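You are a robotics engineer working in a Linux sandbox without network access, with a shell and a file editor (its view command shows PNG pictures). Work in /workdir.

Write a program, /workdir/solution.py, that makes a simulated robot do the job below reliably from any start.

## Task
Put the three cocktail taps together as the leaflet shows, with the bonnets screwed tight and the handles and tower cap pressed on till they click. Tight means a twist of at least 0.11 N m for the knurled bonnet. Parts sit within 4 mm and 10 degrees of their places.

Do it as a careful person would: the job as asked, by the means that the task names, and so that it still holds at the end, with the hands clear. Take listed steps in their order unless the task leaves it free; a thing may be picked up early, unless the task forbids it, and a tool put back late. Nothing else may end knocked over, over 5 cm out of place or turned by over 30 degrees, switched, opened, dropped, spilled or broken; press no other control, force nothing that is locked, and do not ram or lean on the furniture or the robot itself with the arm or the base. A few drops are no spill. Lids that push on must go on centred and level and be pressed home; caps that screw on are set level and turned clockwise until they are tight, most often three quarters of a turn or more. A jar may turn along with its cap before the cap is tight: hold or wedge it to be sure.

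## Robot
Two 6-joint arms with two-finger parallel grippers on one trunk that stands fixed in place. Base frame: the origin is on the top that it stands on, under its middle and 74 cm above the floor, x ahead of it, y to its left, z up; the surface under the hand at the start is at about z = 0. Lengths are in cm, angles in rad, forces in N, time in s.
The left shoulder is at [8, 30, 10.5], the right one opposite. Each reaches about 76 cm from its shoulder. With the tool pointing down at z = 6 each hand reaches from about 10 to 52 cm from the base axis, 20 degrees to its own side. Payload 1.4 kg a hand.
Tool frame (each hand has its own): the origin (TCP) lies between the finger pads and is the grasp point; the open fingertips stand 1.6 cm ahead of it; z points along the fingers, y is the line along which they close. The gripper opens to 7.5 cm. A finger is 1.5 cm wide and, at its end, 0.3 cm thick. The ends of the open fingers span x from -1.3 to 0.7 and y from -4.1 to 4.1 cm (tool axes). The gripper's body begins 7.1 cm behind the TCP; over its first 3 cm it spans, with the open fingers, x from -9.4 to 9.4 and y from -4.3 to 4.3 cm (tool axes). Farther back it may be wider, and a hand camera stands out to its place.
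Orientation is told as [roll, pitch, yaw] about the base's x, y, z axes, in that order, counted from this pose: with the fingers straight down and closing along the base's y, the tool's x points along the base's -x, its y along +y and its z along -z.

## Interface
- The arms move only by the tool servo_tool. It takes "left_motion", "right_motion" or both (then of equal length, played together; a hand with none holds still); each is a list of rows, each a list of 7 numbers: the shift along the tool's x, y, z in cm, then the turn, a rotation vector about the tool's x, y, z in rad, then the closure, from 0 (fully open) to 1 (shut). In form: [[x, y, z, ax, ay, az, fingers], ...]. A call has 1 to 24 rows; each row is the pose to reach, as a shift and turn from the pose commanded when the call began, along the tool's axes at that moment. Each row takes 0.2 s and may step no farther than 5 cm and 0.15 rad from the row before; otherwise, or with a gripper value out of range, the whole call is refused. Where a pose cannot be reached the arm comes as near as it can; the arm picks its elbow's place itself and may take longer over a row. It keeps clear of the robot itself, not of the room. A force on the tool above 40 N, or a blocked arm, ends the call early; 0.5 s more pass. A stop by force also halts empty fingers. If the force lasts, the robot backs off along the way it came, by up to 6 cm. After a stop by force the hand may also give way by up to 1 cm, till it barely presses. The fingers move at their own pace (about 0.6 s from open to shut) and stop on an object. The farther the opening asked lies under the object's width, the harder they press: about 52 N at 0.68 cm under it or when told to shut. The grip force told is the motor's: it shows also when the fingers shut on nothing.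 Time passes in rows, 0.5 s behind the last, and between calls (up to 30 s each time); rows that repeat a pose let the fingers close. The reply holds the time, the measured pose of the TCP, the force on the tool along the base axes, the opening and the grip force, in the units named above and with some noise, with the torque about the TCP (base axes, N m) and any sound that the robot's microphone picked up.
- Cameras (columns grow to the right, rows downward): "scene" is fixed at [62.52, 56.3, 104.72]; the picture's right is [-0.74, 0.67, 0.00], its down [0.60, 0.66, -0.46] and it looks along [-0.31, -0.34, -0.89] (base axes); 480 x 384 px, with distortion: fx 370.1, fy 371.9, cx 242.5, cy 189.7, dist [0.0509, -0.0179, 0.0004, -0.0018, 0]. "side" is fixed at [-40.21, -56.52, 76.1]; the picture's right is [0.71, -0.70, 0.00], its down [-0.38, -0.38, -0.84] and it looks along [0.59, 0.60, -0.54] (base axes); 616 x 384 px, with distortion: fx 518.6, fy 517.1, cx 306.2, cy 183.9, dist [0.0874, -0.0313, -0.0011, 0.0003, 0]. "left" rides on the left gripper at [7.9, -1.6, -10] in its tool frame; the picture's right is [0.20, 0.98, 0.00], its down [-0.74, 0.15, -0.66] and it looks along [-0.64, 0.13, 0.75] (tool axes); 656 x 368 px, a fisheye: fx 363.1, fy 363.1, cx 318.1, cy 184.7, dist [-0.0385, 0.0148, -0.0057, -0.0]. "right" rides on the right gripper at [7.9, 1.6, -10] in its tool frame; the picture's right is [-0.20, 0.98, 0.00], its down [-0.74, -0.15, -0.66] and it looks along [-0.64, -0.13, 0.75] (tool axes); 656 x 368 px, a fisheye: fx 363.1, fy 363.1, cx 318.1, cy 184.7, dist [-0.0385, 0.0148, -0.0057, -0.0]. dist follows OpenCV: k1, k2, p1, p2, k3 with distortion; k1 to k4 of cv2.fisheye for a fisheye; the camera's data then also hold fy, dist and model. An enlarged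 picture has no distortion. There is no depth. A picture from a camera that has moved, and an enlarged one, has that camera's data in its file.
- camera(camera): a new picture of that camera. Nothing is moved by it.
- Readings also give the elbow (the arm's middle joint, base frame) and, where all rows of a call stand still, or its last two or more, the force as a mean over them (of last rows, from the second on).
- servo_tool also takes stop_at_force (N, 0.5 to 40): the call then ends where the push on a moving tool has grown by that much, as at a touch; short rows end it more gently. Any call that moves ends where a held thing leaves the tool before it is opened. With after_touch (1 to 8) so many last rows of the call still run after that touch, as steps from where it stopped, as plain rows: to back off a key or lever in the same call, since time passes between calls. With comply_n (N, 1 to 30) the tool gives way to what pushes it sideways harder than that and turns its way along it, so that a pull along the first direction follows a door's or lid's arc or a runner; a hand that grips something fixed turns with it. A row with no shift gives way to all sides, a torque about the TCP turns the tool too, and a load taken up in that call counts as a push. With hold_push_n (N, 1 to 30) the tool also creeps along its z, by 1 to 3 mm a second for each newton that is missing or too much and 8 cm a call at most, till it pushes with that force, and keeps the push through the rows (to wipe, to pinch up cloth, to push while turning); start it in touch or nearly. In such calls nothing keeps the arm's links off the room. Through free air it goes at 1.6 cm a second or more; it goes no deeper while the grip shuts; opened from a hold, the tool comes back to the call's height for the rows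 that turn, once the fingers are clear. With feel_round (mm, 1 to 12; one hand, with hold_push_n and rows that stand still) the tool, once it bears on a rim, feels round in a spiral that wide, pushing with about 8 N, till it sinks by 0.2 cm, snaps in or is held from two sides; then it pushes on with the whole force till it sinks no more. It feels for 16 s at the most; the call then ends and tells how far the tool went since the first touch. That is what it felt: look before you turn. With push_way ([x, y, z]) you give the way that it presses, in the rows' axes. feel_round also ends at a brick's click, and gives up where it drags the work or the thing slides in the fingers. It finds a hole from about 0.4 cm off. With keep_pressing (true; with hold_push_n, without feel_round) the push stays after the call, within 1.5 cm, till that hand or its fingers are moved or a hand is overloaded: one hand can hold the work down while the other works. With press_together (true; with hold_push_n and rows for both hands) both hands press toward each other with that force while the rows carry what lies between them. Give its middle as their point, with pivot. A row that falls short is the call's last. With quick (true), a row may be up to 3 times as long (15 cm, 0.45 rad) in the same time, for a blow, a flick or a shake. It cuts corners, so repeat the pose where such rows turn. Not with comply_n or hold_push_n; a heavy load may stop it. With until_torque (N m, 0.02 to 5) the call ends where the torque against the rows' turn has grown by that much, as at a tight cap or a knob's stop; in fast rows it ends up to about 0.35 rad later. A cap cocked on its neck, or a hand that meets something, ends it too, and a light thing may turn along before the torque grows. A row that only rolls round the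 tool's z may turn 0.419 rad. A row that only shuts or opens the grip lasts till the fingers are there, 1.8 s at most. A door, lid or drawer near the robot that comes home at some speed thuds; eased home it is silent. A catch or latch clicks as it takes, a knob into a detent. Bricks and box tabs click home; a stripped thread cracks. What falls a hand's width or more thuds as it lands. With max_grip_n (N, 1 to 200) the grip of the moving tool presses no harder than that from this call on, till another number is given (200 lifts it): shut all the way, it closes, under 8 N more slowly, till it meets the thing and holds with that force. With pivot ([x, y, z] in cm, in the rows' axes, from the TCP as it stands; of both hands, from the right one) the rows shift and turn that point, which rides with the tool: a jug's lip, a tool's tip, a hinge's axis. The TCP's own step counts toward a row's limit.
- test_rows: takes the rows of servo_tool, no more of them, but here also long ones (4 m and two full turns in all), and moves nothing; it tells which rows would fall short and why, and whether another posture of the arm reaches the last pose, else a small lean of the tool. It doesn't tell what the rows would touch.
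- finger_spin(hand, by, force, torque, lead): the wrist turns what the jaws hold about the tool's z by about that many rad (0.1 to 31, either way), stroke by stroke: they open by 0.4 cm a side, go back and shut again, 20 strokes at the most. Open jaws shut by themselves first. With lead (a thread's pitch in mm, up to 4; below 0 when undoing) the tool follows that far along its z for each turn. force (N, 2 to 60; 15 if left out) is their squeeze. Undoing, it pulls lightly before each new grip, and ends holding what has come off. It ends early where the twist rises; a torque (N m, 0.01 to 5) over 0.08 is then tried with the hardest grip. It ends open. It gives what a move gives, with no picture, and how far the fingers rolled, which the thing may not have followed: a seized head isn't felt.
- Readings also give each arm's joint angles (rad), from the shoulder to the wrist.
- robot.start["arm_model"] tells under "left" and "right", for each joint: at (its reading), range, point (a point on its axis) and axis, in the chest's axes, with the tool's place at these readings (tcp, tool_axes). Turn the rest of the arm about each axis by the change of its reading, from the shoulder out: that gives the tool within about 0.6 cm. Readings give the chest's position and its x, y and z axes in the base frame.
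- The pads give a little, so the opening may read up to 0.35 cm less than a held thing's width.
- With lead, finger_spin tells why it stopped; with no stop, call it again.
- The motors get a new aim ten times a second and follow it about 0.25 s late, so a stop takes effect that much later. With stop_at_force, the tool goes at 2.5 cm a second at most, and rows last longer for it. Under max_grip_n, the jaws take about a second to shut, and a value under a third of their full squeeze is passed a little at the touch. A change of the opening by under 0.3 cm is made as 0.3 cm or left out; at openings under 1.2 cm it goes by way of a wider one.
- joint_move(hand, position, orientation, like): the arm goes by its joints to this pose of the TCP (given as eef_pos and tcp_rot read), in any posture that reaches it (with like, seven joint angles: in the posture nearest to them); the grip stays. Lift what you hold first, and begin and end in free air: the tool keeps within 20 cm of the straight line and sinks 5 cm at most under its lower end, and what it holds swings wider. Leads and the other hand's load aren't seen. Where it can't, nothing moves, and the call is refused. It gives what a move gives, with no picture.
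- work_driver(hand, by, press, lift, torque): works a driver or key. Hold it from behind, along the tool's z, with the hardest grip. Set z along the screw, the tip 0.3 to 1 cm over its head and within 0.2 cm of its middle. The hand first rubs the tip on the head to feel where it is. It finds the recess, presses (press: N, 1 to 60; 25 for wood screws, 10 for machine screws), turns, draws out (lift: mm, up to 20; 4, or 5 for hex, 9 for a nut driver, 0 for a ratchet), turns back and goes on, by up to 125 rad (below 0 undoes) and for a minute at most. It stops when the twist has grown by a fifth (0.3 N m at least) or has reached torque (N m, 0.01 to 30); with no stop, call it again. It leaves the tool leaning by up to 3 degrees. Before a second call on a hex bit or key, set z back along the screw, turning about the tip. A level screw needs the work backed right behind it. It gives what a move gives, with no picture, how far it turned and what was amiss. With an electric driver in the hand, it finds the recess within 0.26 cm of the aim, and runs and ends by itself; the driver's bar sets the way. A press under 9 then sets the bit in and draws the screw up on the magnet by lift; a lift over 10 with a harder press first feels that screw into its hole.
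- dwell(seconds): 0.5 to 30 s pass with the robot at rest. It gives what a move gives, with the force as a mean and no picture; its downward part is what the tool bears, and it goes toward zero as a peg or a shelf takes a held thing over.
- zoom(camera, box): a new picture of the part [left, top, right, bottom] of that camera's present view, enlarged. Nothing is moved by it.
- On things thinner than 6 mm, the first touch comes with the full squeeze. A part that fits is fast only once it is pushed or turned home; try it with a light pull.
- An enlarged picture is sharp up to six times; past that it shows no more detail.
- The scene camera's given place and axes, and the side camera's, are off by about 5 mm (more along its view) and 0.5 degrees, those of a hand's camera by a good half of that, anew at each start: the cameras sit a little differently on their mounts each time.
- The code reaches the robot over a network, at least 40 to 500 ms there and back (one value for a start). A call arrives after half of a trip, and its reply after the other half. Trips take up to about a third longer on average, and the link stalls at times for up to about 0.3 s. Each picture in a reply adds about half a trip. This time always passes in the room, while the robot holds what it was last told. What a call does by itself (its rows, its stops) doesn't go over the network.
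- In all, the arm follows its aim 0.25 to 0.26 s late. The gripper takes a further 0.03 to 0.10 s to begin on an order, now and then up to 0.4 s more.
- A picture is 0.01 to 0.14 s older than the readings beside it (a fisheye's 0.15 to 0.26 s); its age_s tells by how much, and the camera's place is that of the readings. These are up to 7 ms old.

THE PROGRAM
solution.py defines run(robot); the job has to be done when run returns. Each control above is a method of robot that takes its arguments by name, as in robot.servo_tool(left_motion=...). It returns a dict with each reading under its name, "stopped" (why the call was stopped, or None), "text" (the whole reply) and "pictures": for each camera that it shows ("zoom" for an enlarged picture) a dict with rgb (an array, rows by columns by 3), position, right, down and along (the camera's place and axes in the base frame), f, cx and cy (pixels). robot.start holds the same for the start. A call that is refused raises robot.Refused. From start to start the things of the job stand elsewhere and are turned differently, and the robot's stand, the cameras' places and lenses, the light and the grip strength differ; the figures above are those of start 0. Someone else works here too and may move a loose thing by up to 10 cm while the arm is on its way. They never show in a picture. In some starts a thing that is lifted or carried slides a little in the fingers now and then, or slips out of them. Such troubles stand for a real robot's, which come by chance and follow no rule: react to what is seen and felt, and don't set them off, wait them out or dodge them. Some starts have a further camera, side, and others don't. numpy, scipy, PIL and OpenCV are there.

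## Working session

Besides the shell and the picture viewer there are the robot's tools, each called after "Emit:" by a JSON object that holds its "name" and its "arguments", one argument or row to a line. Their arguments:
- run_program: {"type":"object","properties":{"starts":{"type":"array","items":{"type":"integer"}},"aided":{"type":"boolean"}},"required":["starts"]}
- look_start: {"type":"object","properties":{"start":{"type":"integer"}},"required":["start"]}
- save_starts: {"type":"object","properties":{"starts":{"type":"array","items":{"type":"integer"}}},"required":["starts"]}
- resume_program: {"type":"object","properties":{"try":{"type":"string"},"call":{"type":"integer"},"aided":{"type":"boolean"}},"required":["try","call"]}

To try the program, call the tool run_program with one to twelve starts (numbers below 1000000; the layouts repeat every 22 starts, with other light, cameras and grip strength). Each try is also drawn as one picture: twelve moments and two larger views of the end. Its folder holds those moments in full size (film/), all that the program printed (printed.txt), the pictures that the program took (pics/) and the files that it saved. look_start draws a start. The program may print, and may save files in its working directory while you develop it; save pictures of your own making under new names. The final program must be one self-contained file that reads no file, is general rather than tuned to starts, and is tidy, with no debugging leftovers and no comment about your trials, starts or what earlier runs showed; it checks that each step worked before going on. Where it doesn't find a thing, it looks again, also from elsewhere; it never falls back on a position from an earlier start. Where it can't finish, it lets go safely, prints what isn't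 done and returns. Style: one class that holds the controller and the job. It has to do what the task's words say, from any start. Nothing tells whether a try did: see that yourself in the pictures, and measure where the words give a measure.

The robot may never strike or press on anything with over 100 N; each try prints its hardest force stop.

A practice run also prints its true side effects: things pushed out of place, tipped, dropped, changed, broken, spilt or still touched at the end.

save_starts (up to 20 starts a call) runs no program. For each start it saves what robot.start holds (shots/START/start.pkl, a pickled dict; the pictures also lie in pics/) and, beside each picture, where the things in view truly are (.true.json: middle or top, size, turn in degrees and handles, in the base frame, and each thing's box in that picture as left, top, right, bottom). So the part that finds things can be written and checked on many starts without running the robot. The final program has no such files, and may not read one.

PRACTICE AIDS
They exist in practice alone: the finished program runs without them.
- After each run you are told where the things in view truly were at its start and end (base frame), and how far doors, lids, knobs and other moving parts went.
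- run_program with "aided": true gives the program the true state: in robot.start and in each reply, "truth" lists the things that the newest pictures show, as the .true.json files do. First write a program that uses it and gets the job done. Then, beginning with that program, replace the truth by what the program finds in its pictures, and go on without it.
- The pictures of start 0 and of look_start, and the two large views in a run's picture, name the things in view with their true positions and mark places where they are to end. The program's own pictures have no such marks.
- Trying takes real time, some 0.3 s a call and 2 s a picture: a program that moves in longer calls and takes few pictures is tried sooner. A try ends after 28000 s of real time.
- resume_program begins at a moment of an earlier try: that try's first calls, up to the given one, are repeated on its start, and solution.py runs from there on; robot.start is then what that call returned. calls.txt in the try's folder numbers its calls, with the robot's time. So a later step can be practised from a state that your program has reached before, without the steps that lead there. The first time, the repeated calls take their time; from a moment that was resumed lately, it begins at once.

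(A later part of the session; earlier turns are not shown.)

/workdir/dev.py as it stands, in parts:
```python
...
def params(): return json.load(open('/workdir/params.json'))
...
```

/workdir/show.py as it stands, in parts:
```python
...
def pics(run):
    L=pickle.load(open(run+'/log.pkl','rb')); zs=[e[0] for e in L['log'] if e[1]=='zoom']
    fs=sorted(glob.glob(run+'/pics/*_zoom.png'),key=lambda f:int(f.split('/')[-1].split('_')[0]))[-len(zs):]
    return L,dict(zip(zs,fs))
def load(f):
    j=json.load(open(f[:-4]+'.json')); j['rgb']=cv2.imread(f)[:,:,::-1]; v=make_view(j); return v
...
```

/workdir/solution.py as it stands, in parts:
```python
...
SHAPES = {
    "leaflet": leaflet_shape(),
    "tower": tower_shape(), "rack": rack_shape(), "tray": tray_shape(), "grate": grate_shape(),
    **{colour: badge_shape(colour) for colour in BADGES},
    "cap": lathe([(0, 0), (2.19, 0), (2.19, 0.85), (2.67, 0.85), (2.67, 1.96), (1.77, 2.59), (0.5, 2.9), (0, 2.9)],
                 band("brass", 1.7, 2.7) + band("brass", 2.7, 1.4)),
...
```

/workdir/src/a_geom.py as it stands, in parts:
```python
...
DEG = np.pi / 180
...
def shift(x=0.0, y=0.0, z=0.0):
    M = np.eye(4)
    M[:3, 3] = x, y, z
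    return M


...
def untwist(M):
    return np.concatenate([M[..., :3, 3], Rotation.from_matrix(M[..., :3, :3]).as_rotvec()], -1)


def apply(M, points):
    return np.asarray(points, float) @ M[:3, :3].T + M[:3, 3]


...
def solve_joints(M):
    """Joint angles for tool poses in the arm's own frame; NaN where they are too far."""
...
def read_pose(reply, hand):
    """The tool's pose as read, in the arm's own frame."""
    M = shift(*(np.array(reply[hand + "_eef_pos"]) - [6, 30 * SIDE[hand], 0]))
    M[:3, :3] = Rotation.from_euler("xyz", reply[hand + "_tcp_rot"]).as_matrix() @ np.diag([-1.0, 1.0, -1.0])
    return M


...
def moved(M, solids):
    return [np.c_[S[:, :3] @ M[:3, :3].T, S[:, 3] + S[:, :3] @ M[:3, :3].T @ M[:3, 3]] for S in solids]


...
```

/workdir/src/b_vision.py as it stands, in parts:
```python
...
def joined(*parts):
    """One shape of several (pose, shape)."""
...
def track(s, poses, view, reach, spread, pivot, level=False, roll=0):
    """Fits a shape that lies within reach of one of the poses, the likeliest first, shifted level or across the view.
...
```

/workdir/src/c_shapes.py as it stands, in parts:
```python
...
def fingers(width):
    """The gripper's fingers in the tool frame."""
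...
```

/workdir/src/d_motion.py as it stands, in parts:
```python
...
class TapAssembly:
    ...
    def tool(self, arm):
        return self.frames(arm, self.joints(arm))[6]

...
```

```bash
cd /workdir && cat show.py | head -40; python3 show.py r043_start75 c3 w520 407 417 426 427 442 443
```

```text
import sys
from dev import *
def pics(run):
    L=pickle.load(open(run+'/log.pkl','rb')); zs=[e[0] for e in L['log'] if e[1]=='zoom']
    fs=sorted(glob.glob(run+'/pics/*_zoom.png'),key=lambda f:int(f.split('/')[-1].split('_')[0]))[-len(zs):]
    return L,dict(zip(zs,fs))
def load(f):
    j=json.load(open(f[:-4]+'.json')); j['rgb']=cv2.imread(f)[:,:,::-1]; v=make_view(j); return v
if __name__=='__main__':
    a=sys.argv[1:]; run=lastrun()
    if a and a[0].startswith('r'): run=glob.glob('/workdir/runs/%03d*'%int(a[0][1:]))[0] if '_' not in a[0] else '/workdir/runs/'+a[0][1:]; a=a[1:]
    cols=3; w=520; raw=False
    while a and a[0][0] in 'cwx':
        if a[0][0]=='c': cols=int(a[0][1:])
        elif a[0][0]=='w': w=int(a[0][1:])
        else: raw=True
        a=a[1:]
    L,P=pics(run); ims=[]; want=[]
    for x in a:
        if '-' in x: lo,hi=map(int,x.split('-')); want+=[n for n in P if lo<=n<=hi]
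        else: want.append(int(x))
    for n in (want or P):
        v=load(P[n]); k=w/max(v.size); im=cv2.resize((255*(cv2.imread(P[n])/255)**.75).astype(np.uint8),None,fx=k,fy=k,interpolation=cv2.INTER_AREA if k<1 else cv2.INTER_CUBIC); t=str(n)
        for F in L['fits']:
            if F['n']==n and not raw:
                v.pose=F['C']; v.screens=F['screens']; draw(F['s'],F['M'],v,im,k,spacing=7/k,col=(0,255,0) if F['match']>.6 else (0,0,255)); t+=' %s %.2f'%(F['who'][:7],F['match'])
        cv2.putText(im,t[:60],(4,16),0,.5,(0,255,255),1); ims.append(im)
    tile(ims,'/workdir/view/a.png',cols)Traceback (most recent call last):
  File "/workdir/show.py", line 23, in <module>
    v=load(P[n]); k=w/max(v.size); im=cv2.resize((255*(cv2.imread(P[n])/255)**.75).astype(np.uint8),None,fx=k,fy=k,interpolation=cv2.INTER_AREA if k<1 else cv2.INTER_CUBIC); t=str(n)
           ~^^^
KeyError: 407
```

View /workdir/view/a.png

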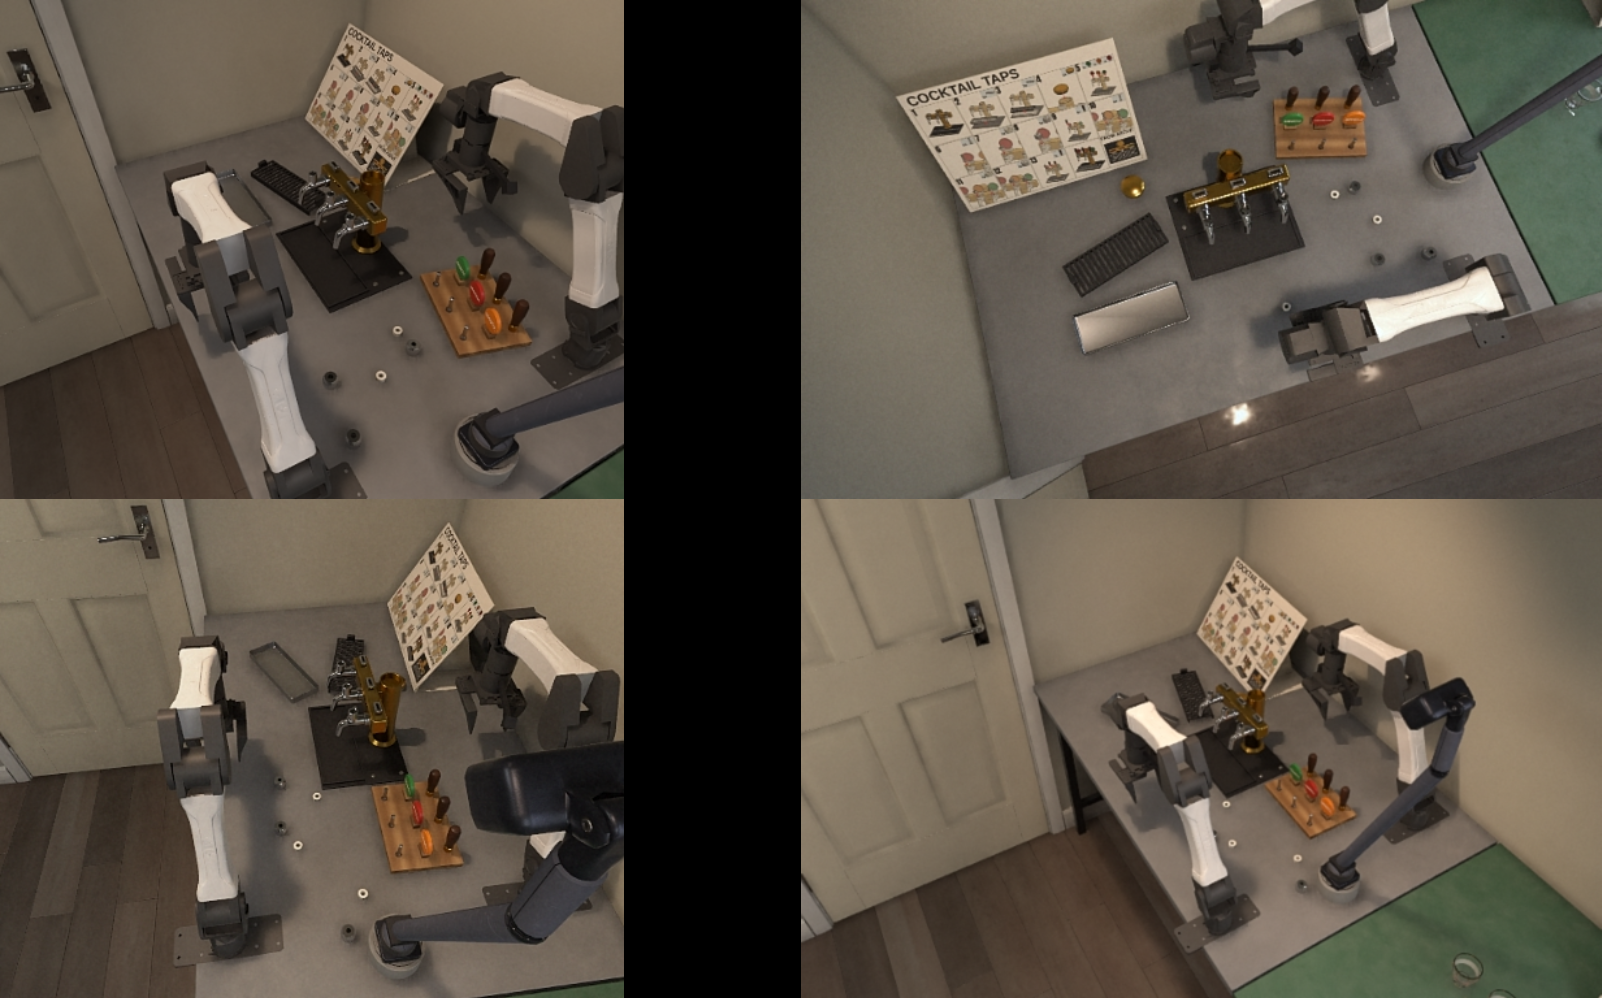

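```bash
cd /workdir && python3 show.py r043_start75 c3 w560 407-443
```

```text
(no output)
```

View /workdir/view/a.png

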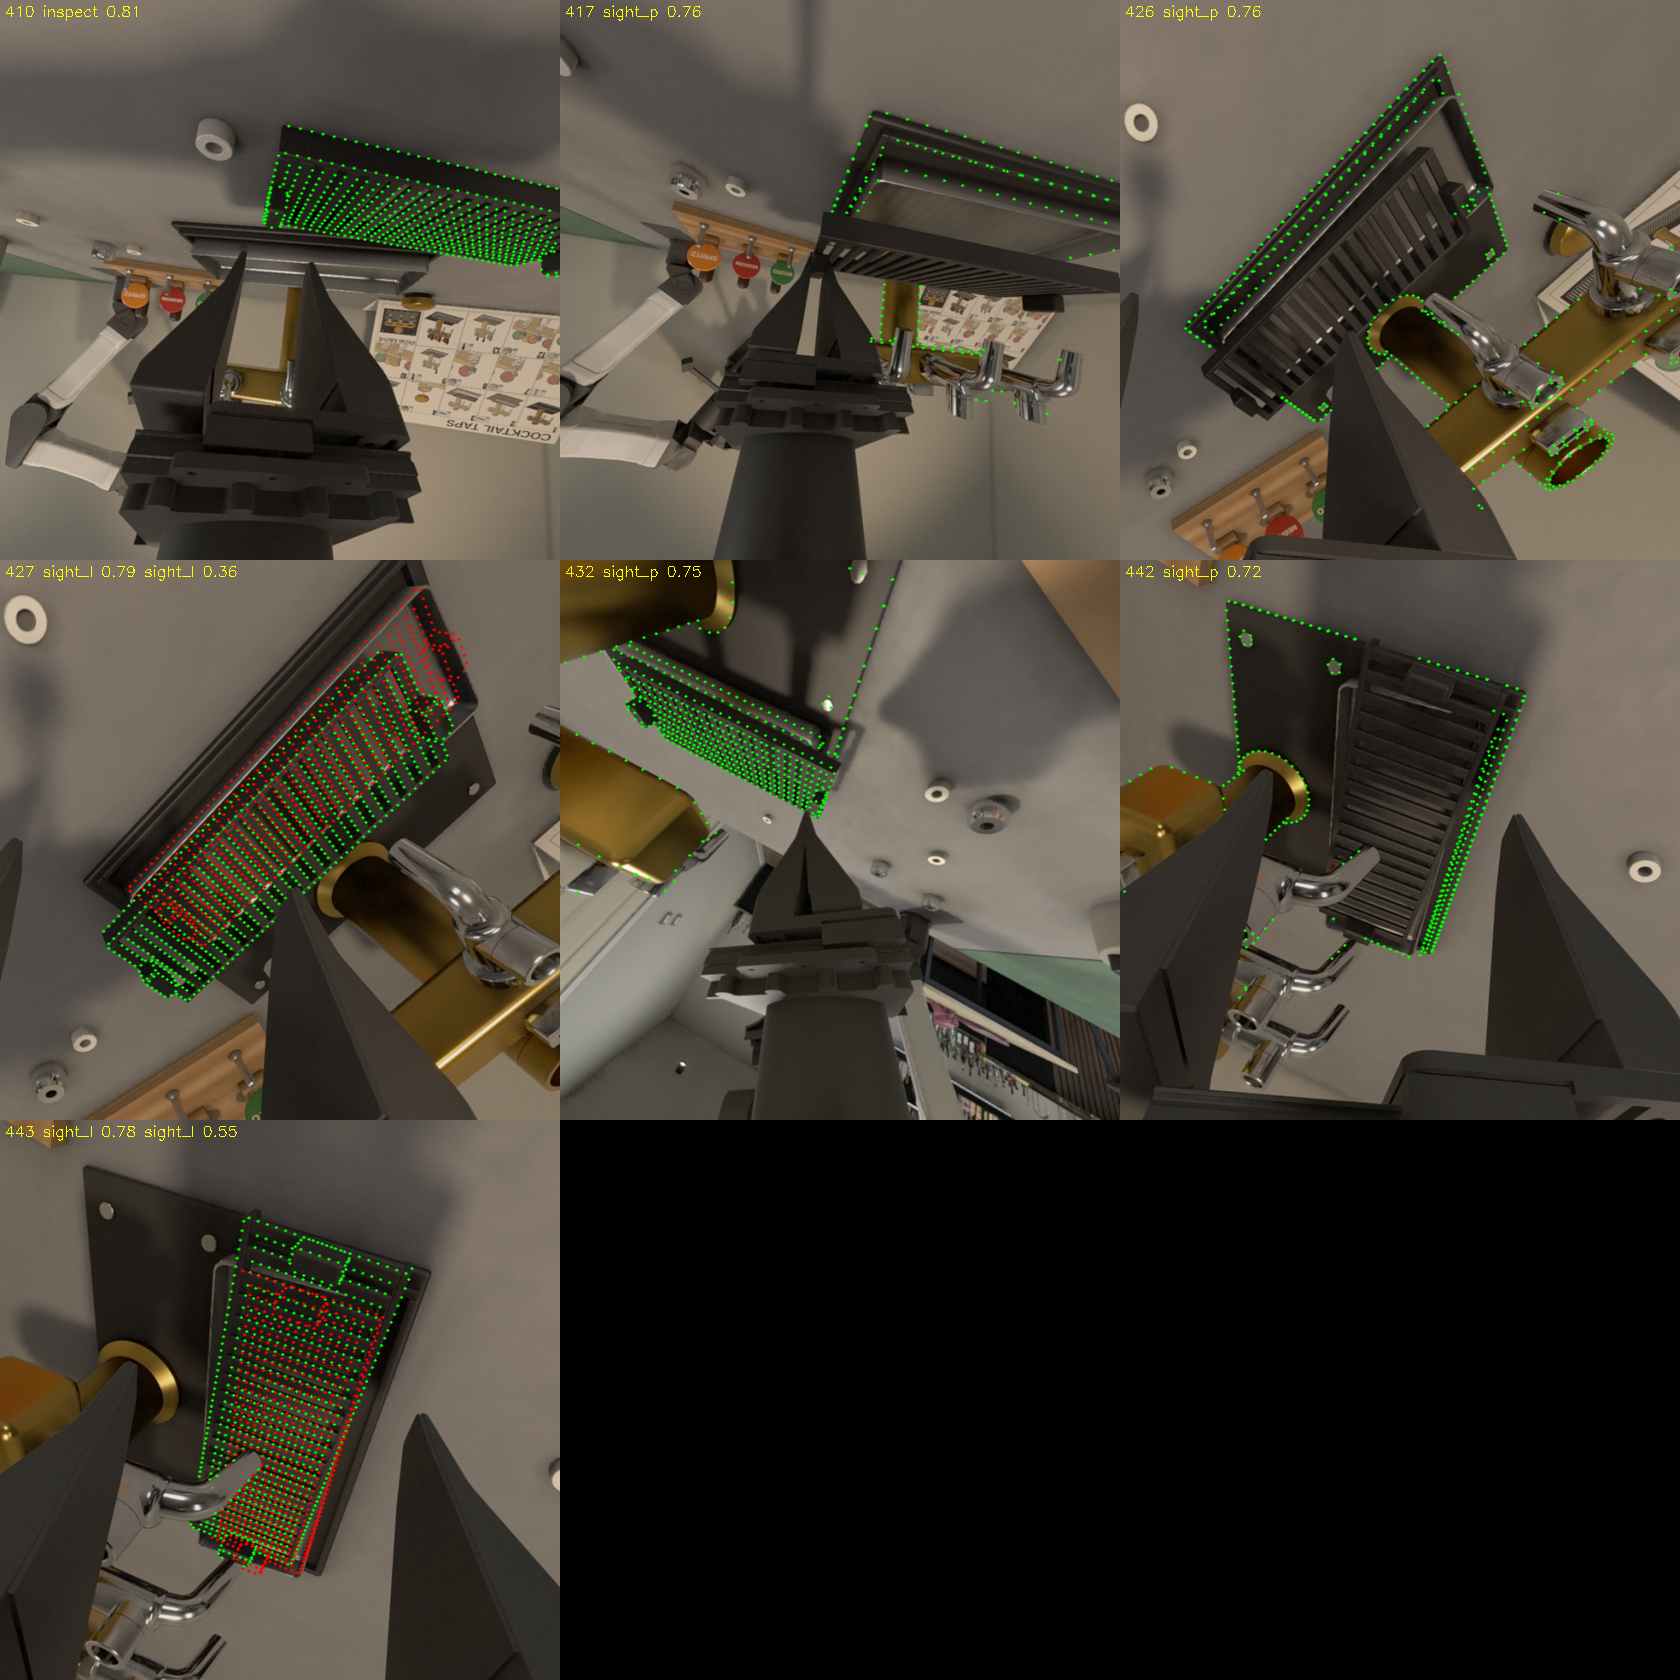

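```bash
cd /workdir && cat > t1.py <<'E'
from dev import *
run=sys.argv[1]; L=pickle.load(open('runs/'+run+'/log.pkl','rb')); last={}
for n,name,kw,r in L['log']:
    for t in r.get('truth',[]):
        if 'drip' in t['name']:
            k=(t['centre'],t['foot_top_z'],t['yaw'],t['tilt'])
            if last.get(t['name'])!=k and n>int(sys.argv[2]): print(n,name,t['name'],k)
            last[t['name']]=k
E
python3 t1.py 043_start75 180; python3 t1.py 043_start60 330
```

```text
192 servo_tool drip grate ([78.5, -2.9, 1.6], [0.0, 3.2], -163.0, 0)
193 servo_tool drip tray ([50.5, 1.8, 2.1], [0.6, 3.6], -179.0, 5)
193 servo_tool drip grate ([79.3, 1.9, 1.6], [0.0, 3.2], -180.0, 0)
194 servo_tool drip grate ([79.4, 2.0, 1.6], [0.0, 3.2], 180.0, 0)
210 servo_tool drip grate ([79.4, 1.9, 1.6], [0.0, 3.2], 180.0, 0)
211 servo_tool drip grate ([79.4, 2.0, 1.6], [0.0, 3.2], 180.0, 0)
263 servo_tool drip grate ([79.4, 1.9, 1.6], [0.0, 3.2], 180.0, 0)
286 servo_tool drip grate ([79.4, 1.9, 1.6], [0.0, 3.2], -180.0, 0)
308 servo_tool drip grate ([79.4, 1.8, 1.6], [0.0, 3.2], -180.0, 0)
309 servo_tool drip grate ([79.5, 1.8, 1.6], [0.0, 3.2], -180.0, 0)
325 servo_tool drip grate ([79.5, 1.7, 1.6], [0.0, 3.2], -179.0, 0)
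342 servo_tool drip grate ([79.5, 1.6, 1.6], [0.0, 3.2], -179.0, 0)
357 servo_tool drip grate ([79.6, 1.6, 1.6], [0.0, 3.2], -179.0, 0)
358 servo_tool drip grate ([77.5, 6.7, 1.6], [0.0, 3.2], 163.0, 0)
359 servo_tool drip grate ([76.7, 8.8, 1.6], [0.0, 3.2], 157.0, 0)
373 servo_tool drip grate ([76.8, 8.8, 1.6], [0.0, 3.2], 157.0, 0)
375 servo_tool drip grate ([77.2, 8.7, 1.6], [0.0, 3.2], 157.0, 0)
376 servo_tool drip grate ([75.8, 9.2, 1.6], [0.0, 3.2], 157.0, 0)
377 servo_tool drip grate ([72.7, 10.5, 1.6], [0.0, 3.2], 157.0, 0)
378 servo_tool drip grate ([69.1, 12.0, 1.6], [0.0, 3.2], 157.0, 0)
379 servo_tool drip grate ([66.7, 13.1, 1.6], [0.0, 3.2], 157.0, 0)
395 servo_tool drip grate ([67.0, 13.0, 1.6], [0.0, 3.2], 157.0, 0)
396 servo_tool drip grate ([64.1, 13.1, 1.6], [0.0, 3.2], 158.0, 0)
397 servo_tool drip grate ([59.5, 13.4, 1.6], [0.0, 3.2], 165.0, 0)
415 servo_tool drip grate ([59.3, 13.5, 4.3], [2.5, 6.0], 165.0, 1)
416 servo_tool drip grate ([46.6, 2.6, 7.8], [6.1, 9.5], 180.0, 0)
418 servo_tool drip grate ([46.7, 2.9, 5.8], [4.2, 7.5], -179.0, 0)
419 servo_tool drip grate ([46.8, 2.6, 5.2], [3.4, 6.9], -179.0, 1)
420 servo_tool drip grate ([47.0, 2.2, 5.2], [3.3, 7.1], -180.0, 2)
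421 servo_tool drip grate ([47.0, 1.8, 5.1], [3.1, 7.2], 180.0, 3)
422 servo_tool drip grate ([47.1, 1.9, 4.8], [2.8, 6.8], 180.0, 5)
423 servo_tool drip grate ([47.2, 1.9, 4.8], [2.9, 6.7], 180.0, 5)
435 servo_tool drip grate ([47.3, 2.4, 4.7], [2.7, 6.8], 176.0, 5)
436 servo_tool drip grate ([47.2, 2.4, 4.7], [2.7, 6.8], 176.0, 5)
437 servo_tool drip grate ([47.3, 2.4, 4.8], [2.8, 6.7], 176.0, 5)
333 servo_tool drip grate ([62.5, 12.7, 1.6], [0.0, 3.2], 163.0, 0)
334 servo_tool drip grate ([59.5, 12.9, 1.6], [0.0, 3.2], 170.0, 0)
335 servo_tool drip grate ([58.5, 12.9, 1.6], [0.0, 3.2], 172.0, 0)
336 servo_tool drip grate ([58.2, 12.9, 1.6], [0.0, 3.2], 172.0, 0)
351 servo_tool drip grate ([58.2, 13.0, 1.6], [0.0, 3.2], 172.0, 0)
352 servo_tool drip grate ([58.1, 13.0, 4.0], [2.3, 5.8], 172.0, 1)
353 servo_tool drip grate ([46.3, 2.5, 7.5], [5.8, 9.2], 180.0, 0)
355 servo_tool drip grate ([46.7, 2.3, 5.6], [4.0, 7.3], -180.0, 1)
356 servo_tool drip grate ([46.5, 2.1, 4.6], [2.8, 6.4], -180.0, 1)
357 servo_tool drip grate ([46.6, 2.1, 4.5], [2.8, 6.2], -180.0, 1)
358 servo_tool drip grate ([46.7, 2.1, 4.5], [2.8, 6.2], -180.0, 1)
359 servo_tool drip grate ([46.6, 2.2, 4.5], [2.8, 6.1], -180.0, 1)
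360 servo_tool drip tray ([50.6, 2.6, 1.7], [0.6, 2.8], 180.0, 0)
360 servo_tool drip grate ([46.7, 2.2, 4.5], [2.8, 6.3], -180.0, 1)
361 servo_tool drip grate ([46.7, 2.2, 4.4], [2.8, 6.0], -180.0, 0)
374 servo_tool drip grate ([46.8, 2.3, 4.4], [2.8, 6.0], 178.0, 0)
375 servo_tool drip grate ([46.8, 2.4, 4.4], [2.8, 6.0], 177.0, 0)
390 servo_tool drip grate ([46.7, 2.3, 4.4], [2.8, 6.0], 178.0, 0)
```

```bash
cd /workdir && cat src/b_vision.py | sed -n '/^def fit/,$p'; python3 show.py r043_start60 c3 w560 345-366
```

```text
def fit(s, M, views, spread, widths=(6, 3, 1.5, 0.8), pivot=np.eye(4), expected=None):
    """Moves a shape from pose M till its edges lie on those of the pictures. spread tells how far it may
    shift and turn about the pivot, from M or from where it is expected. Gives the pose, the share of
    the edges that was found, and how firmly the pictures fix the pose (an information matrix)."""
    prior = np.diag(np.square(2.0 / np.array(spread)))
    origin = inv((M if expected is None else expected) @ pivot)
    for width in widths:
        rows = []
        for view in views:
            P, Q, uv, normal = outline(s, M, view, 5)
            if len(P):
                g = view.f / Q[:, 2:] * np.c_[normal, -(normal * Q[:, :2]).sum(1) / Q[:, 2]]
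                g = g @ (inv(view.pose) @ M @ pivot)[:3, :3]
                rows.append((np.c_[g, np.cross(apply(inv(pivot), P), g)],
                             *edge_peaks(view, uv, normal, int(3 * width + 2))))
        if sum(len(r[0]) for r in rows) < 12:
            return Record(pose=M, match=0.0, info=np.zeros((6, 6)), count=0)
        J, offset, weight = (np.vstack(v) for v in zip(*rows))
        so_far, x = untwist(origin @ M @ pivot), np.zeros(6)
        for _ in range(8):
            near = weight * np.exp(-0.5 * ((offset - (J @ x)[:, None]) / width) ** 2)
            total = near.sum(1)
            found = total / (total + 0.15)
            info = J.T @ (J * found[:, None])
            x = np.linalg.solve(info + prior * width,
                                J.T @ ((near * offset).sum(1) / (total + 0.15)) - width * prior @ so_far)
        M = M @ pivot @ twist(x) @ inv(pivot)
    return Record(pose=M, match=found.mean(), info=info / 4, count=len(found))


def edge_maps(view, radius):
    """For eight directions, how much more than usual an edge runs that way within radius of each pixel."""
    if "edges" not in view.maps:
        gx, gy = (cv2.Sobel(view.tone, -1, *d) / 8 for d in ((1, 0), (0, 1)))
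        xx, xy, yy = (cv2.GaussianBlur(v.sum(2), (0, 0), 1) for v in (gx * gx, gx * gy, gy * gy))
        across = [xx * np.cos(a) ** 2 + xy * np.sin(2 * a) + yy * np.sin(a) ** 2 for a in np.arange(8) * np.pi / 8]
        view.maps["edges"] = [np.maximum(v - 4 * (xx + yy - v), 0) / (xx + yy + 0.12) for v in across]
    if radius not in view.maps:
        disc = cv2.getStructuringElement(cv2.MORPH_ELLIPSE, (2 * radius + 1,) * 2)
        maps = np.array([cv2.GaussianBlur(cv2.dilate(m, disc), (0, 0), 0.5 * radius + 0.3)
                         for m in view.maps["edges"]])
        usual = cv2.blur(maps.mean(0), (8 * radius + 9,) * 2)
        view.maps[radius] = np.pad(maps - usual, ((0, 0), (1, 1), (1, 1))).astype(np.float16)
    return view.maps[radius]


def colour_map(view, colour):
    """How much each pixel looks like the colour, from 0 to 1."""
    if "hues" not in view.maps:
        rgb = view.rgb + 6
        light = rgb.sum(2)
        grey = np.median((rgb / light[..., None])[::4, ::4].reshape(-1, 3), 0)
        r, g, b = np.moveaxis(rgb / np.clip(grey, (0.32, 0.32, 0.26), (0.41, 0.345, 0.35)), 2, 0)
        small = cv2.resize(light / 3, None, fx=0.125, fy=0.125, interpolation=cv2.INTER_AREA)
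        around = cv2.resize(cv2.medianBlur(small.clip(0, 255).astype(np.uint8), 41), light.shape[::-1]) + 1.0
        view.maps["hues"] = (r - b) / (r + b), (r - g) / (r + g), light / 3 / around
    if colour not in view.maps:
        warm, red, bright = view.maps["hues"]

        def rise(v, lo, hi):
            return np.clip((v - lo) / (hi - lo), 0, 1)

        view.maps[colour] = np.pad({
            "brass": lambda: rise(warm, 0.12, 0.3) * rise(red, 0.24, 0.16) * rise(red, -0.04, 0.02),
            "wood": lambda: rise(warm, 0.08, 0.18) * rise(red, 0.02, 0.07) * rise(red, 0.3, 0.22),
            "red": lambda: rise(red, 0.3, 0.4),
            "orange": lambda: rise(warm, 0.3, 0.45) * rise(red, 0.1, 0.16) * rise(red, 0.4, 0.32),
            "brown": lambda: rise(warm, 0.08, 0.16) * rise(red, 0.03, 0.08) * rise(bright, 0.9, 0.55),
            "green": lambda: rise(red, -0.12, -0.22),
            "dark": lambda: rise(bright, 0.85, 0.6) * rise(warm, 0.25, 0.15),
            "white": lambda: rise(bright, 1.15, 1.4) * rise(warm, 0.2, 0.1)}[colour](), 1)
    return view.maps[colour]


def pixels(view, points, offsets):
    """Rows and columns, in a map with a border, of camera points shifted by each of the offsets."""
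    uv = project(view, points + (offsets @ view.pose[:3, :3])[:, None])
    uv = np.clip(uv + 1.5, 0, view.size + 1).astype(int)
    return uv[..., 1], uv[..., 0]


def painted(s, M, view, offsets=np.zeros((1, 3))):
    """How well the picture has the shape's colours at pose M shifted by each of the offsets."""
    if not s.paint:
        return np.zeros(len(offsets))
    colours, P = (np.array(v) for v in zip(*s.paint))
    N = inv(view.pose) @ M
    shown = ~hidden(P, inv(N)[:3, 3], s.solids + moved(inv(M), view.screens), 0.25)
    kinds = set(colours[shown])
    return sum((colour_map(view, c)[pixels(view, apply(N, P[shown & (colours == c)]), offsets)].mean(1)
                for c in kinds), np.zeros(len(offsets))) / max(len(kinds), 1)


def scores(s, M, views, offsets, step):
    """How well the shape fits the pictures at pose M shifted by each of the offsets, which lie step apart."""
    total = np.zeros(len(offsets))
    for view in views:
        P, Q, _, normal = outline(s, M, view, 5, clip=False)
        if len(P) < 6:
            continue
        few = slice(None, None, 1 + len(P) // 200)
        radius = int(2 ** np.clip(np.round(np.log2(0.5 * step * view.f / norm(Q.mean(0)))), 0, 4))
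        way = np.round(np.arctan2(normal[few, 1], normal[few, 0]) / (np.pi / 8)).astype(int) % 8
        total += edge_maps(view, radius)[(way, *pixels(view, Q[few], offsets))].mean(1, dtype=np.float32)
        total += 0.3 * painted(s, M, view, offsets)
    return total


def square(half, step):
    steps = np.arange(-round(half / step), round(half / step) + 1) * step
    return np.array([(x, y, 0.0) for x in steps for y in steps])


def search(s, poses, views, offsets, step, count=1, apart=3.0, allowed=None, mark=0 * X):
    """The best places of a shape, shifted from any of the poses by any of the offsets: (score, place, pose)."""
    table = np.array([scores(s, M, views, offsets, step) for M in poses])
    places = np.array([apply(M, mark) + offsets for M in poses])
    if allowed:
        table[~allowed(places.reshape(-1, 3)).reshape(table.shape)] = -9
    found = []
    while len(found) < count and table.max() > -9:
        i, j = np.unravel_index(table.argmax(), table.shape)
        found.append((table[i, j], shift(*offsets[j]) @ poses[i], poses[i]))
        table[norm(places - places[i, j], axis=2) < apart] = -9
    return found


def evidence(seen):
    return (seen.match - 0.45) * seen.count


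def on_edge(view, uv, normal, width):
    """How surely the picture has an edge through each of the pixels, across its normal."""
    offset, weight = edge_peaks(view, uv, normal, 4)
    total = (weight * np.exp(-0.5 * (offset / width) ** 2)).sum(1)
    return total / (total + 0.15)


def judged(s, seen, view):
    """A fit with how well its colours agree, how much of the shape shows, and the share of its edges
    that are its own: that are found, and do not run on past its ends like those of something longer."""
    whole = len(outline(s, seen.pose, altered(view, screens=[]), 5, clip=False)[0])
    _, Q, uv, normal = outline(s, seen.pose, view, 5)
    own = 0.0
    if len(uv) > 11:
        tangent, past = normal[:, ::-1] * [1, -1], 0.3 * view.f / norm(Q.mean(0))
        along = tangent @ uv.T - (tangent * uv).sum(1, keepdims=True)
        onward = [on_edge(view, uv + tangent * far[:, None], normal, 1.5)
                  for far in (along.max(1) + past, along.min(1) - past)]
        own = (on_edge(view, uv, normal, 0.9) * (1 - np.maximum(*onward))).mean()
    return altered(seen, paint=painted(s, seen.pose, view)[0], share=seen.count / max(whole, 1), own=own, view=view)


def track(s, poses, view, reach, spread, pivot, level=False, roll=0):
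    """Fits a shape that lies within reach of one of the poses, the likeliest first, shifted level or across the view.
    A row of bars also fits some bars off, and a disc however it is turned: that is tried by up to roll degrees."""
    ray = (poses[0] @ pivot)[:3, 3] - view.pose[:3, 3]
    scale = view.f / norm(ray)
    step = max(reach / 14, 3 / scale)
    offsets = square(reach, step)
    if not level:
        across = np.cross(ray, view.pose[:3, 0])
        offsets = offsets[:, :2] @ [v / norm(v) for v in (across, np.cross(ray, across))]
    starts = search(s, poses, [view], offsets, step, 3, 2.5 * step) + [(0, pose, pose) for pose in poses[:4]]
    widths = np.geomspace(0.9 * step * scale, 0.9, 6)
    seen = max((fit(s, M, [view], spread, widths, pivot, pose) for _, M, pose in starts), key=evidence)
    twins = [shift(y=k * s.pitch) for k in range(-3, 4) if s.pitch]
    if s.disc is not None and roll:
        twins, pivot = [s.disc @ turn(2, a * DEG) @ inv(s.disc) for a in range(-roll, roll + 1, 4)], s.disc
    seen = max((fit(s, seen.pose @ twin, [view], [0.15] * 3 + [0.02, 0.03, 0.05],
                    np.geomspace(0.06 * scale + 1, 0.9, 4), pivot) for twin in twins), key=evidence, default=seen)
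    return judged(s, seen, view)
```

View /workdir/view/a.png

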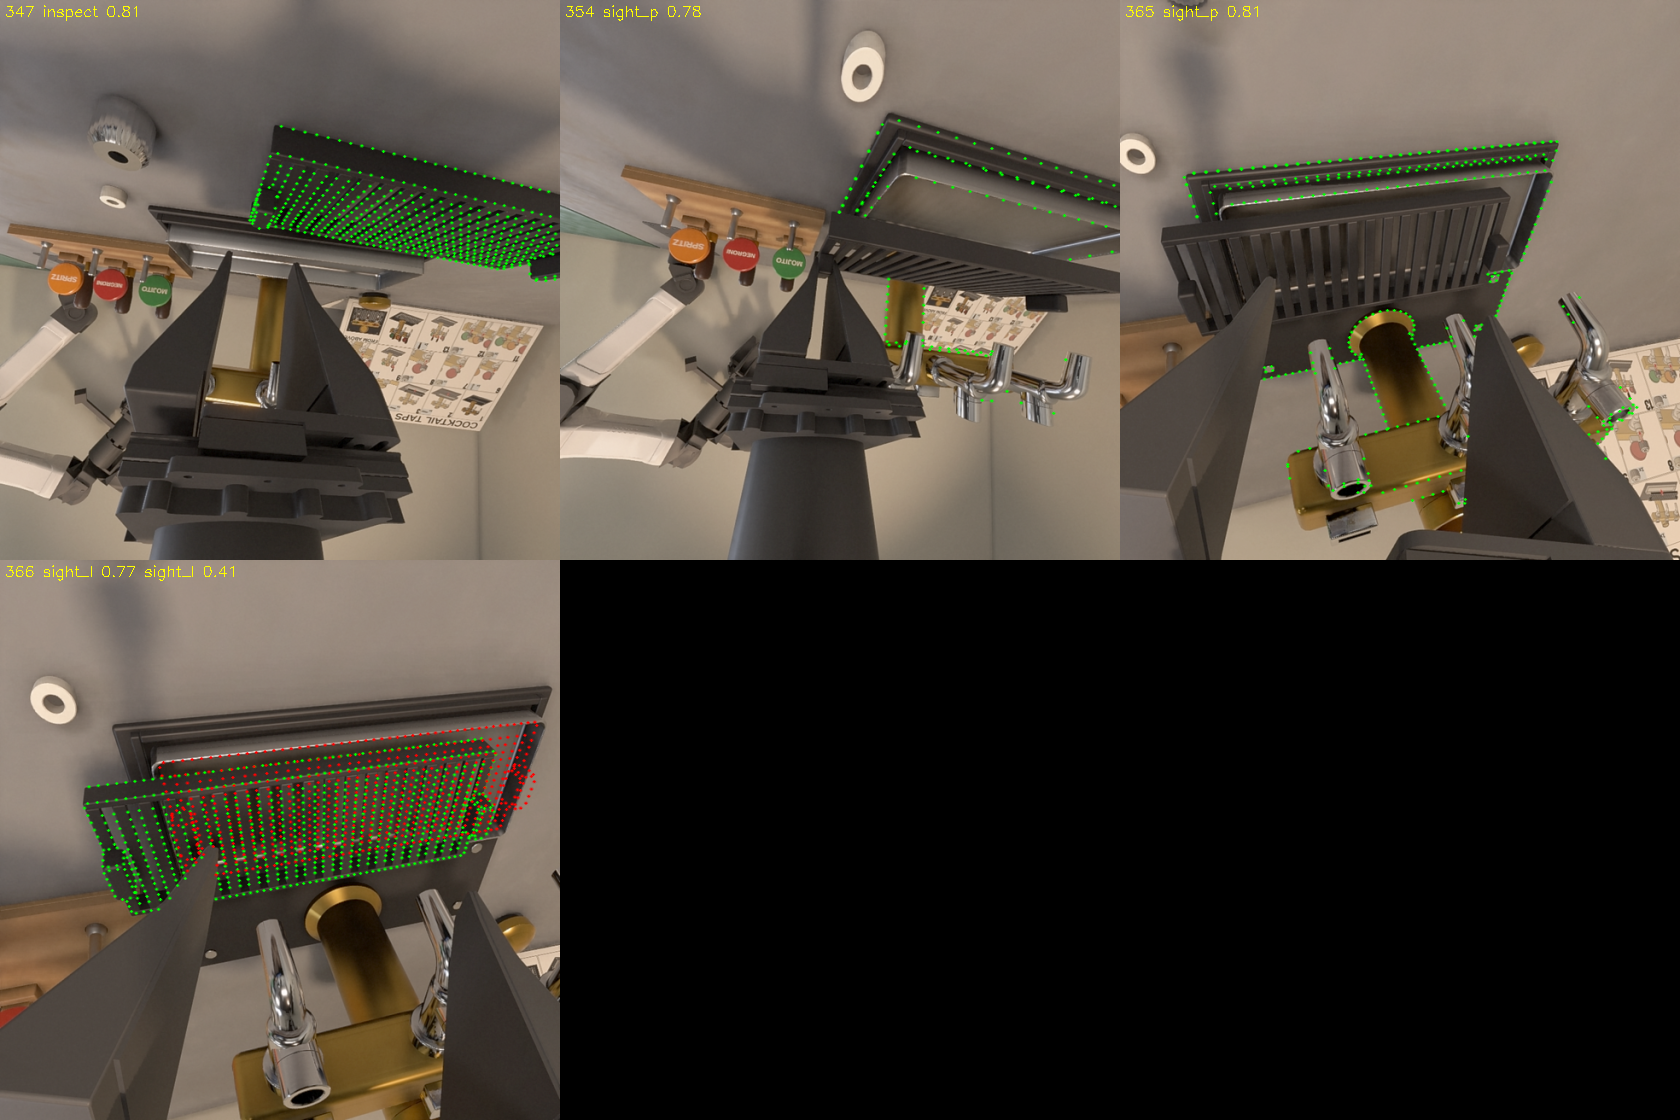

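```bash
cd /workdir && cat > t1.py <<'E'
from show import *
for run,n in (('043_start60',354),('043_start75',417)):
    L,P=pics('/workdir/runs/'+run); v=load(P[n]); F=[F for F in L['fits'] if F['n']==n][0]; S=[s for s in L['snaps'] if s['n']==n][0]
    v.pose=F['C']; tool=v.pose@inv(S['eye']); pose=tool@S['held'][1]
    v.screens=moved(tool,fingers(1.04).solids)
    print(run,'believed',pose[:3,3].round(2),'place drift',untwist(F['M']).round(3), (apply(F['M'],(-12,-4,3))-(-12,-4,3)).round(2))
    for sp in ([.3,.3,.3,.02,.02,.02],[.6,.6,.6,.04,.04,.04]):
        s=track(SHAPES['grate'],[pose],v,.6,sp,inv(S['held'][1]))
        print(' grate',s.match,s.count,(s.pose-pose)[:3,3].round(2),(untwist(s.pose@inv(pose))[3:]/DEG).round(1))
    v.screens=F['screens']; tray=[t for t in L['things'] if t.kind=='tray'][0].pose
    for name,sh in (('tray',joined((tray,SHAPES['tray']))),('tower',SHAPES['tower']),('both',F['s'])):
      for sp in (.012,.004):
        s=track(sh,[np.eye(4)],v,.8,[.3]*3+[sp]*3,shift(-12,-15,4)); print(' ',name,sp,round(s.match,2),s.count,(apply(s.pose,(-12,-4,3))-(-12,-4,3)).round(2),(untwist(s.pose)[3:]/DEG).round(1))
E
python3 t1.py; python3 - <<'E'
import json; p=json.load(open('/workdir/params.json')); print({k:p[k] for k in ('ga','gb','gh','gta','gtb','gtz','gty','traya','trayb','rima','rimb','seatx','seata')})
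E
```

```text
043_start60 believed [-11.98  -4.23   5.94] place drift [ 0.264  0.031 -0.038 -0.003 -0.017  0.002] [ 0.23  0.01 -0.22]
 grate 0.8439528743871771 718 [ 0.1  -0.03 -0.03] [-0.   0.3 -0.2]
 grate 0.8453207981612306 718 [ 0.09 -0.03 -0.03] [-0.1  0.3 -0.2]
  tray 0.012 0.85 64 [-0.03  0.03 -0.07] [-0.1 -0.1  0.1]
  tray 0.004 0.85 64 [-0.02  0.06 -0.08] [-0. -0.  0.]
  tower 0.012 0.8 162 [ 0.19 -0.02 -0.16] [-0.3 -0.7  0.2]
  tower 0.004 0.81 164 [-0.11 -0.05 -0.15] [-0.1 -0.   0. ]
  both 0.012 0.76 224 [-0.12 -0.06 -0.04] [-0.1  0.4 -0.1]
  both 0.004 0.76 218 [-0.09 -0.05 -0.07] [ 0.   0.2 -0. ]
043_start75 believed [-11.96  -4.08   5.93] place drift [-0.173 -0.168 -0.249  0.001  0.003  0.003] [-0.15 -0.2  -0.22]
 grate 0.840047598576837 724 [-0.08 -0.02  0.16] [-0.2  0.4 -0.2]
 grate 0.8397993866156114 724 [-0.08 -0.02  0.16] [-0.2  0.4 -0.2]
  tray 0.012 0.79 66 [ 0.5  -0.28  0.18] [-0.6 -0.2  0.6]
  tray 0.004 0.73 68 [ 0.5  -0.43  0.12] [-0.3 -0.   0.2]
  tower 0.012 0.78 173 [-0.16 -0.21 -0.21] [-0.2  0.1 -0.1]
  tower 0.004 0.78 173 [-0.14 -0.2  -0.22] [-0.  0.  0.]
  both 0.012 0.76 234 [-0.15 -0.2  -0.22] [0.1 0.1 0.1]
  both 0.004 0.76 233 [-0.15 -0.2  -0.23] [-0.  0.  0.]
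{'ga': 4.05, 'gb': 11.5, 'gh': 1.5, 'gta': 1.18, 'gtb': 0.52, 'gtz': 3.17, 'gty': 11.0, 'traya': 4.5, 'trayb': 12, 'rima': 4.49, 'rimb': 11.99, 'seatx': -12.1, 'seata': 4.68}
```

```bash
cd /workdir && cat > t1.py <<'E'
from dev import *
def go(run,rs):
  L=pickle.load(open('runs/'+run+'/log.pkl','rb'))
  for a,b in rs:
    for n,name,kw,r in L['log']:
        if a<=n<=b and name=='servo_tool':
            M=shift(6,30)@read_pose(r,'left'); rows=kw['left_motion']; g=[t for t in r['truth'] if 'grate' in t['name']]
            print(n,len(rows),np.round(rows[-1][:6],2),'tip',apply(M,1.5*Z).round(2),'q',solve_joints(read_pose(r,'left')).round(2),'F',r['left_wrist_force'],g[0]['centre'] if g else '')
    print()
go('043_start75',[(209,213),(229,233),(247,250),(356,359)]); go('043_start60',[(271,274),(290,295)])
E
python3 t1.py
```

```text
209 3 [-0.22  0.06 -0.15  0.    0.    0.  ] tip [69.69  4.79  4.14] q [-0.33  1.11  0.43  0.67  0.19  0.07] F [-7.2, 3.5, -0.8] [79.4, 2.0, 1.6]
210 8 [ 1.07  0.01  0.73  0.    0.   -0.  ] tip [69.83  4.68  3.66] q [-0.33  1.11  0.47  0.63  0.19  0.07] F [-6.2, 1.7, -1.2] [79.4, 1.9, 1.6]
211 24 [ 4.54  3.99 -1.98 -0.    0.1  -0.02] tip [68.12  9.05  1.66] q [-0.26  1.03  0.64  0.64  0.28  0.12] F [5.3, -4.3, 2.8] [79.4, 2.0, 1.6]
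212 24 [-0.3   6.35 -3.29 -0.01 -0.08  0.02] tip [68.89 16.99  2.5 ] q [-0.12  0.95  0.77  0.58  0.35  0.22] F [0.8, -0.2, 0.1] [79.4, 2.0, 1.6]
213 1 [-0.77  0.07 -0.07 -0.   -0.02  0.01] tip [69.22 16.93  2.96] q [-0.12  0.94  0.78  0.55  0.35  0.22] F [0.3, 0.2, -0.4] [79.4, 2.0, 1.6]

229 7 [ 1.8   0.27  1.18 -0.01  0.01 -0.01] tip [69.49  4.77  3.74] q [-0.33  1.1   0.46  0.66  0.19  0.08] F [-7.0, 1.6, -0.7] [79.4, 2.0, 1.6]
230 6 [ 0.75  0.12  0.64 -0.    0.    0.  ] tip [69.85  4.75  3.31] q [-0.33  1.11  0.48  0.62  0.2   0.08] F [1.2, -0.4, 2.5] [79.4, 2.0, 1.6]
231 24 [ 4.59  4.16 -2.07 -0.    0.1  -0.02] tip [68.66  8.77  1.63] q [-0.25  1.03  0.68  0.56  0.29  0.12] F [7.0, -5.6, 4.8] [79.4, 2.0, 1.6]
232 24 [-0.37  6.2  -3.2  -0.01 -0.08  0.02] tip [68.81 16.97  1.77] q [-0.12  0.94  0.81  0.54  0.35  0.21] F [-1.6, -1.0, -1.0] [79.4, 2.0, 1.6]
233 1 [-0.77  0.08 -0.07 -0.   -0.02  0.01] tip [69.24 16.99  2.31] q [-0.12  0.94  0.8   0.53  0.35  0.22] F [-3.8, 0.5, -0.2] [79.4, 2.0, 1.6]

247 3 [-0.32  0.1   0.02 -0.01 -0.01  0.01] tip [69.32  4.73  3.64] q [-0.31  1.09  0.5   0.64  0.36  0.42] F [-1.7, 0.7, -1.2] [79.4, 2.0, 1.6]
248 6 [ 0.64 -0.02  0.46 -0.   -0.    0.  ] tip [69.69  4.68  3.43] q [-0.31  1.09  0.52  0.6   0.36  0.42] F [3.5, -0.9, 1.9] [79.4, 2.0, 1.6]
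249 24 [ 5.53  2.18 -2.66  0.03  0.09 -0.04] tip [68.54  8.82  1.7 ] q [-0.23  1.03  0.67  0.58  0.46  0.46] F [5.6, -5.5, 3.5] [79.4, 2.0, 1.6]
250 21 [ 0.7   5.8  -4.17 -0.04 -0.09  0.05] tip [69.3  16.92  2.61] q [-0.09  0.95  0.79  0.54  0.52  0.57] F [7.2, 0.1, -0.9] [79.4, 2.0, 1.6]

356 6 [ 0.64  1.66  0.85 -0.01 -0.    0.  ] tip [69.14  5.24  4.11] q [-0.17  1.15  0.6   0.38  0.64 -0.86] F [-0.3, 0.2, 1.9] [79.5, 1.6, 1.6]
357 7 [ 0.3   0.91  0.45 -0.   -0.01  0.01] tip [69.15  5.21  3.63] q [-0.17  1.15  0.62  0.35  0.64 -0.87] F [-2.2, -0.2, -1.4] [79.6, 1.6, 1.6]
358 24 [-2.96  7.1  -6.24 -0.07  0.02 -0.03] tip [68.61 14.08  3.14] q [-0.02  1.09  0.72  0.39  0.77 -0.76] F [-2.6, -3.0, 4.7] [77.5, 6.7, 1.6]
359 10 [-2.4  -0.52 -2.51  0.07 -0.02  0.04] tip [68.55 17.23  3.57] q [ 0.04  1.08  0.73  0.41  0.81 -0.71] F [2.9, -0.6, -0.8] [76.7, 8.8, 1.6]

271 7 [ 1.19  1.57  0.94 -0.01  0.   -0.01] tip [70.15  0.12  3.88] q [-0.31  1.15  0.54  0.38  0.33 -0.73] F [-6.8, 2.4, 0.3] [79.1, -5.4, 1.6]
272 6 [ 0.4   0.6   0.49  0.   -0.01  0.01] tip [70.46  0.    3.47] q [-0.31  1.16  0.55  0.34  0.34 -0.73] F [1.6, -0.8, 2.2] [79.2, -5.5, 1.6]
273 24 [-3.05  8.7  -3.01 -0.08  0.06 -0.03] tip [72.36  7.81  3.03] q [-0.17  1.2   0.5   0.39  0.49 -0.67] F [4.4, -2.2, 8.2] [79.0, -0.6, 1.6]
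274 17 [-4.18 -0.04 -1.57  0.08 -0.07  0.04] tip [73.56 11.49  3.36] q [-0.11  1.23  0.42  0.45  0.52 -0.62] F [-9.7, 0.5, 1.0] [79.1, 2.1, 1.6]

290 3 [-0.13  0.28 -0.03 -0.01 -0.    0.  ] tip [73.2  10.43  3.96] q [-0.24  1.09  0.55  0.59  0.39  1.19] F [-5.8, 0.6, 0.1] [79.1, 2.1, 1.6]
291 6 [ 0.49 -0.64  0.58  0.   -0.   -0.  ] tip [73.19 10.45  3.53] q [-0.24  1.1   0.55  0.59  0.39  1.19] F [4.8, -1.1, 0.2] [79.1, 2.1, 1.6]
292 24 [ 2.26 -4.34 -1.47  0.1   0.05 -0.06] tip [71.55 11.55  3.11] q [-0.23  0.99  0.77  0.48  0.4   1.21] F [5.0, -1.8, 6.1] [77.8, 2.9, 1.6]
293 24 [ 1.39 -1.97 -2.9  -0.   -0.   -0.  ] tip [68.62 13.85  3.05] q [-0.19  0.84  1.05  0.36  0.43  1.23] F [4.1, -2.9, 5.6] [75.1, 5.4, 1.6]
294 24 [ 1.53 -2.16 -3.2  -0.   -0.   -0.  ] tip [65.23 16.54  3.02] q [-0.15  0.69  1.3   0.27  0.46  1.26] F [3.5, -1.2, 5.9] [72.0, 8.2, 1.6]
295 12 [-0.72  1.98 -1.94 -0.09 -0.04  0.06] tip [63.94 17.8   3.47] q [-0.13  0.63  1.39  0.24  0.48  1.27] F [5.0, -0.9, -1.2] [70.7, 9.4, 1.6]
```

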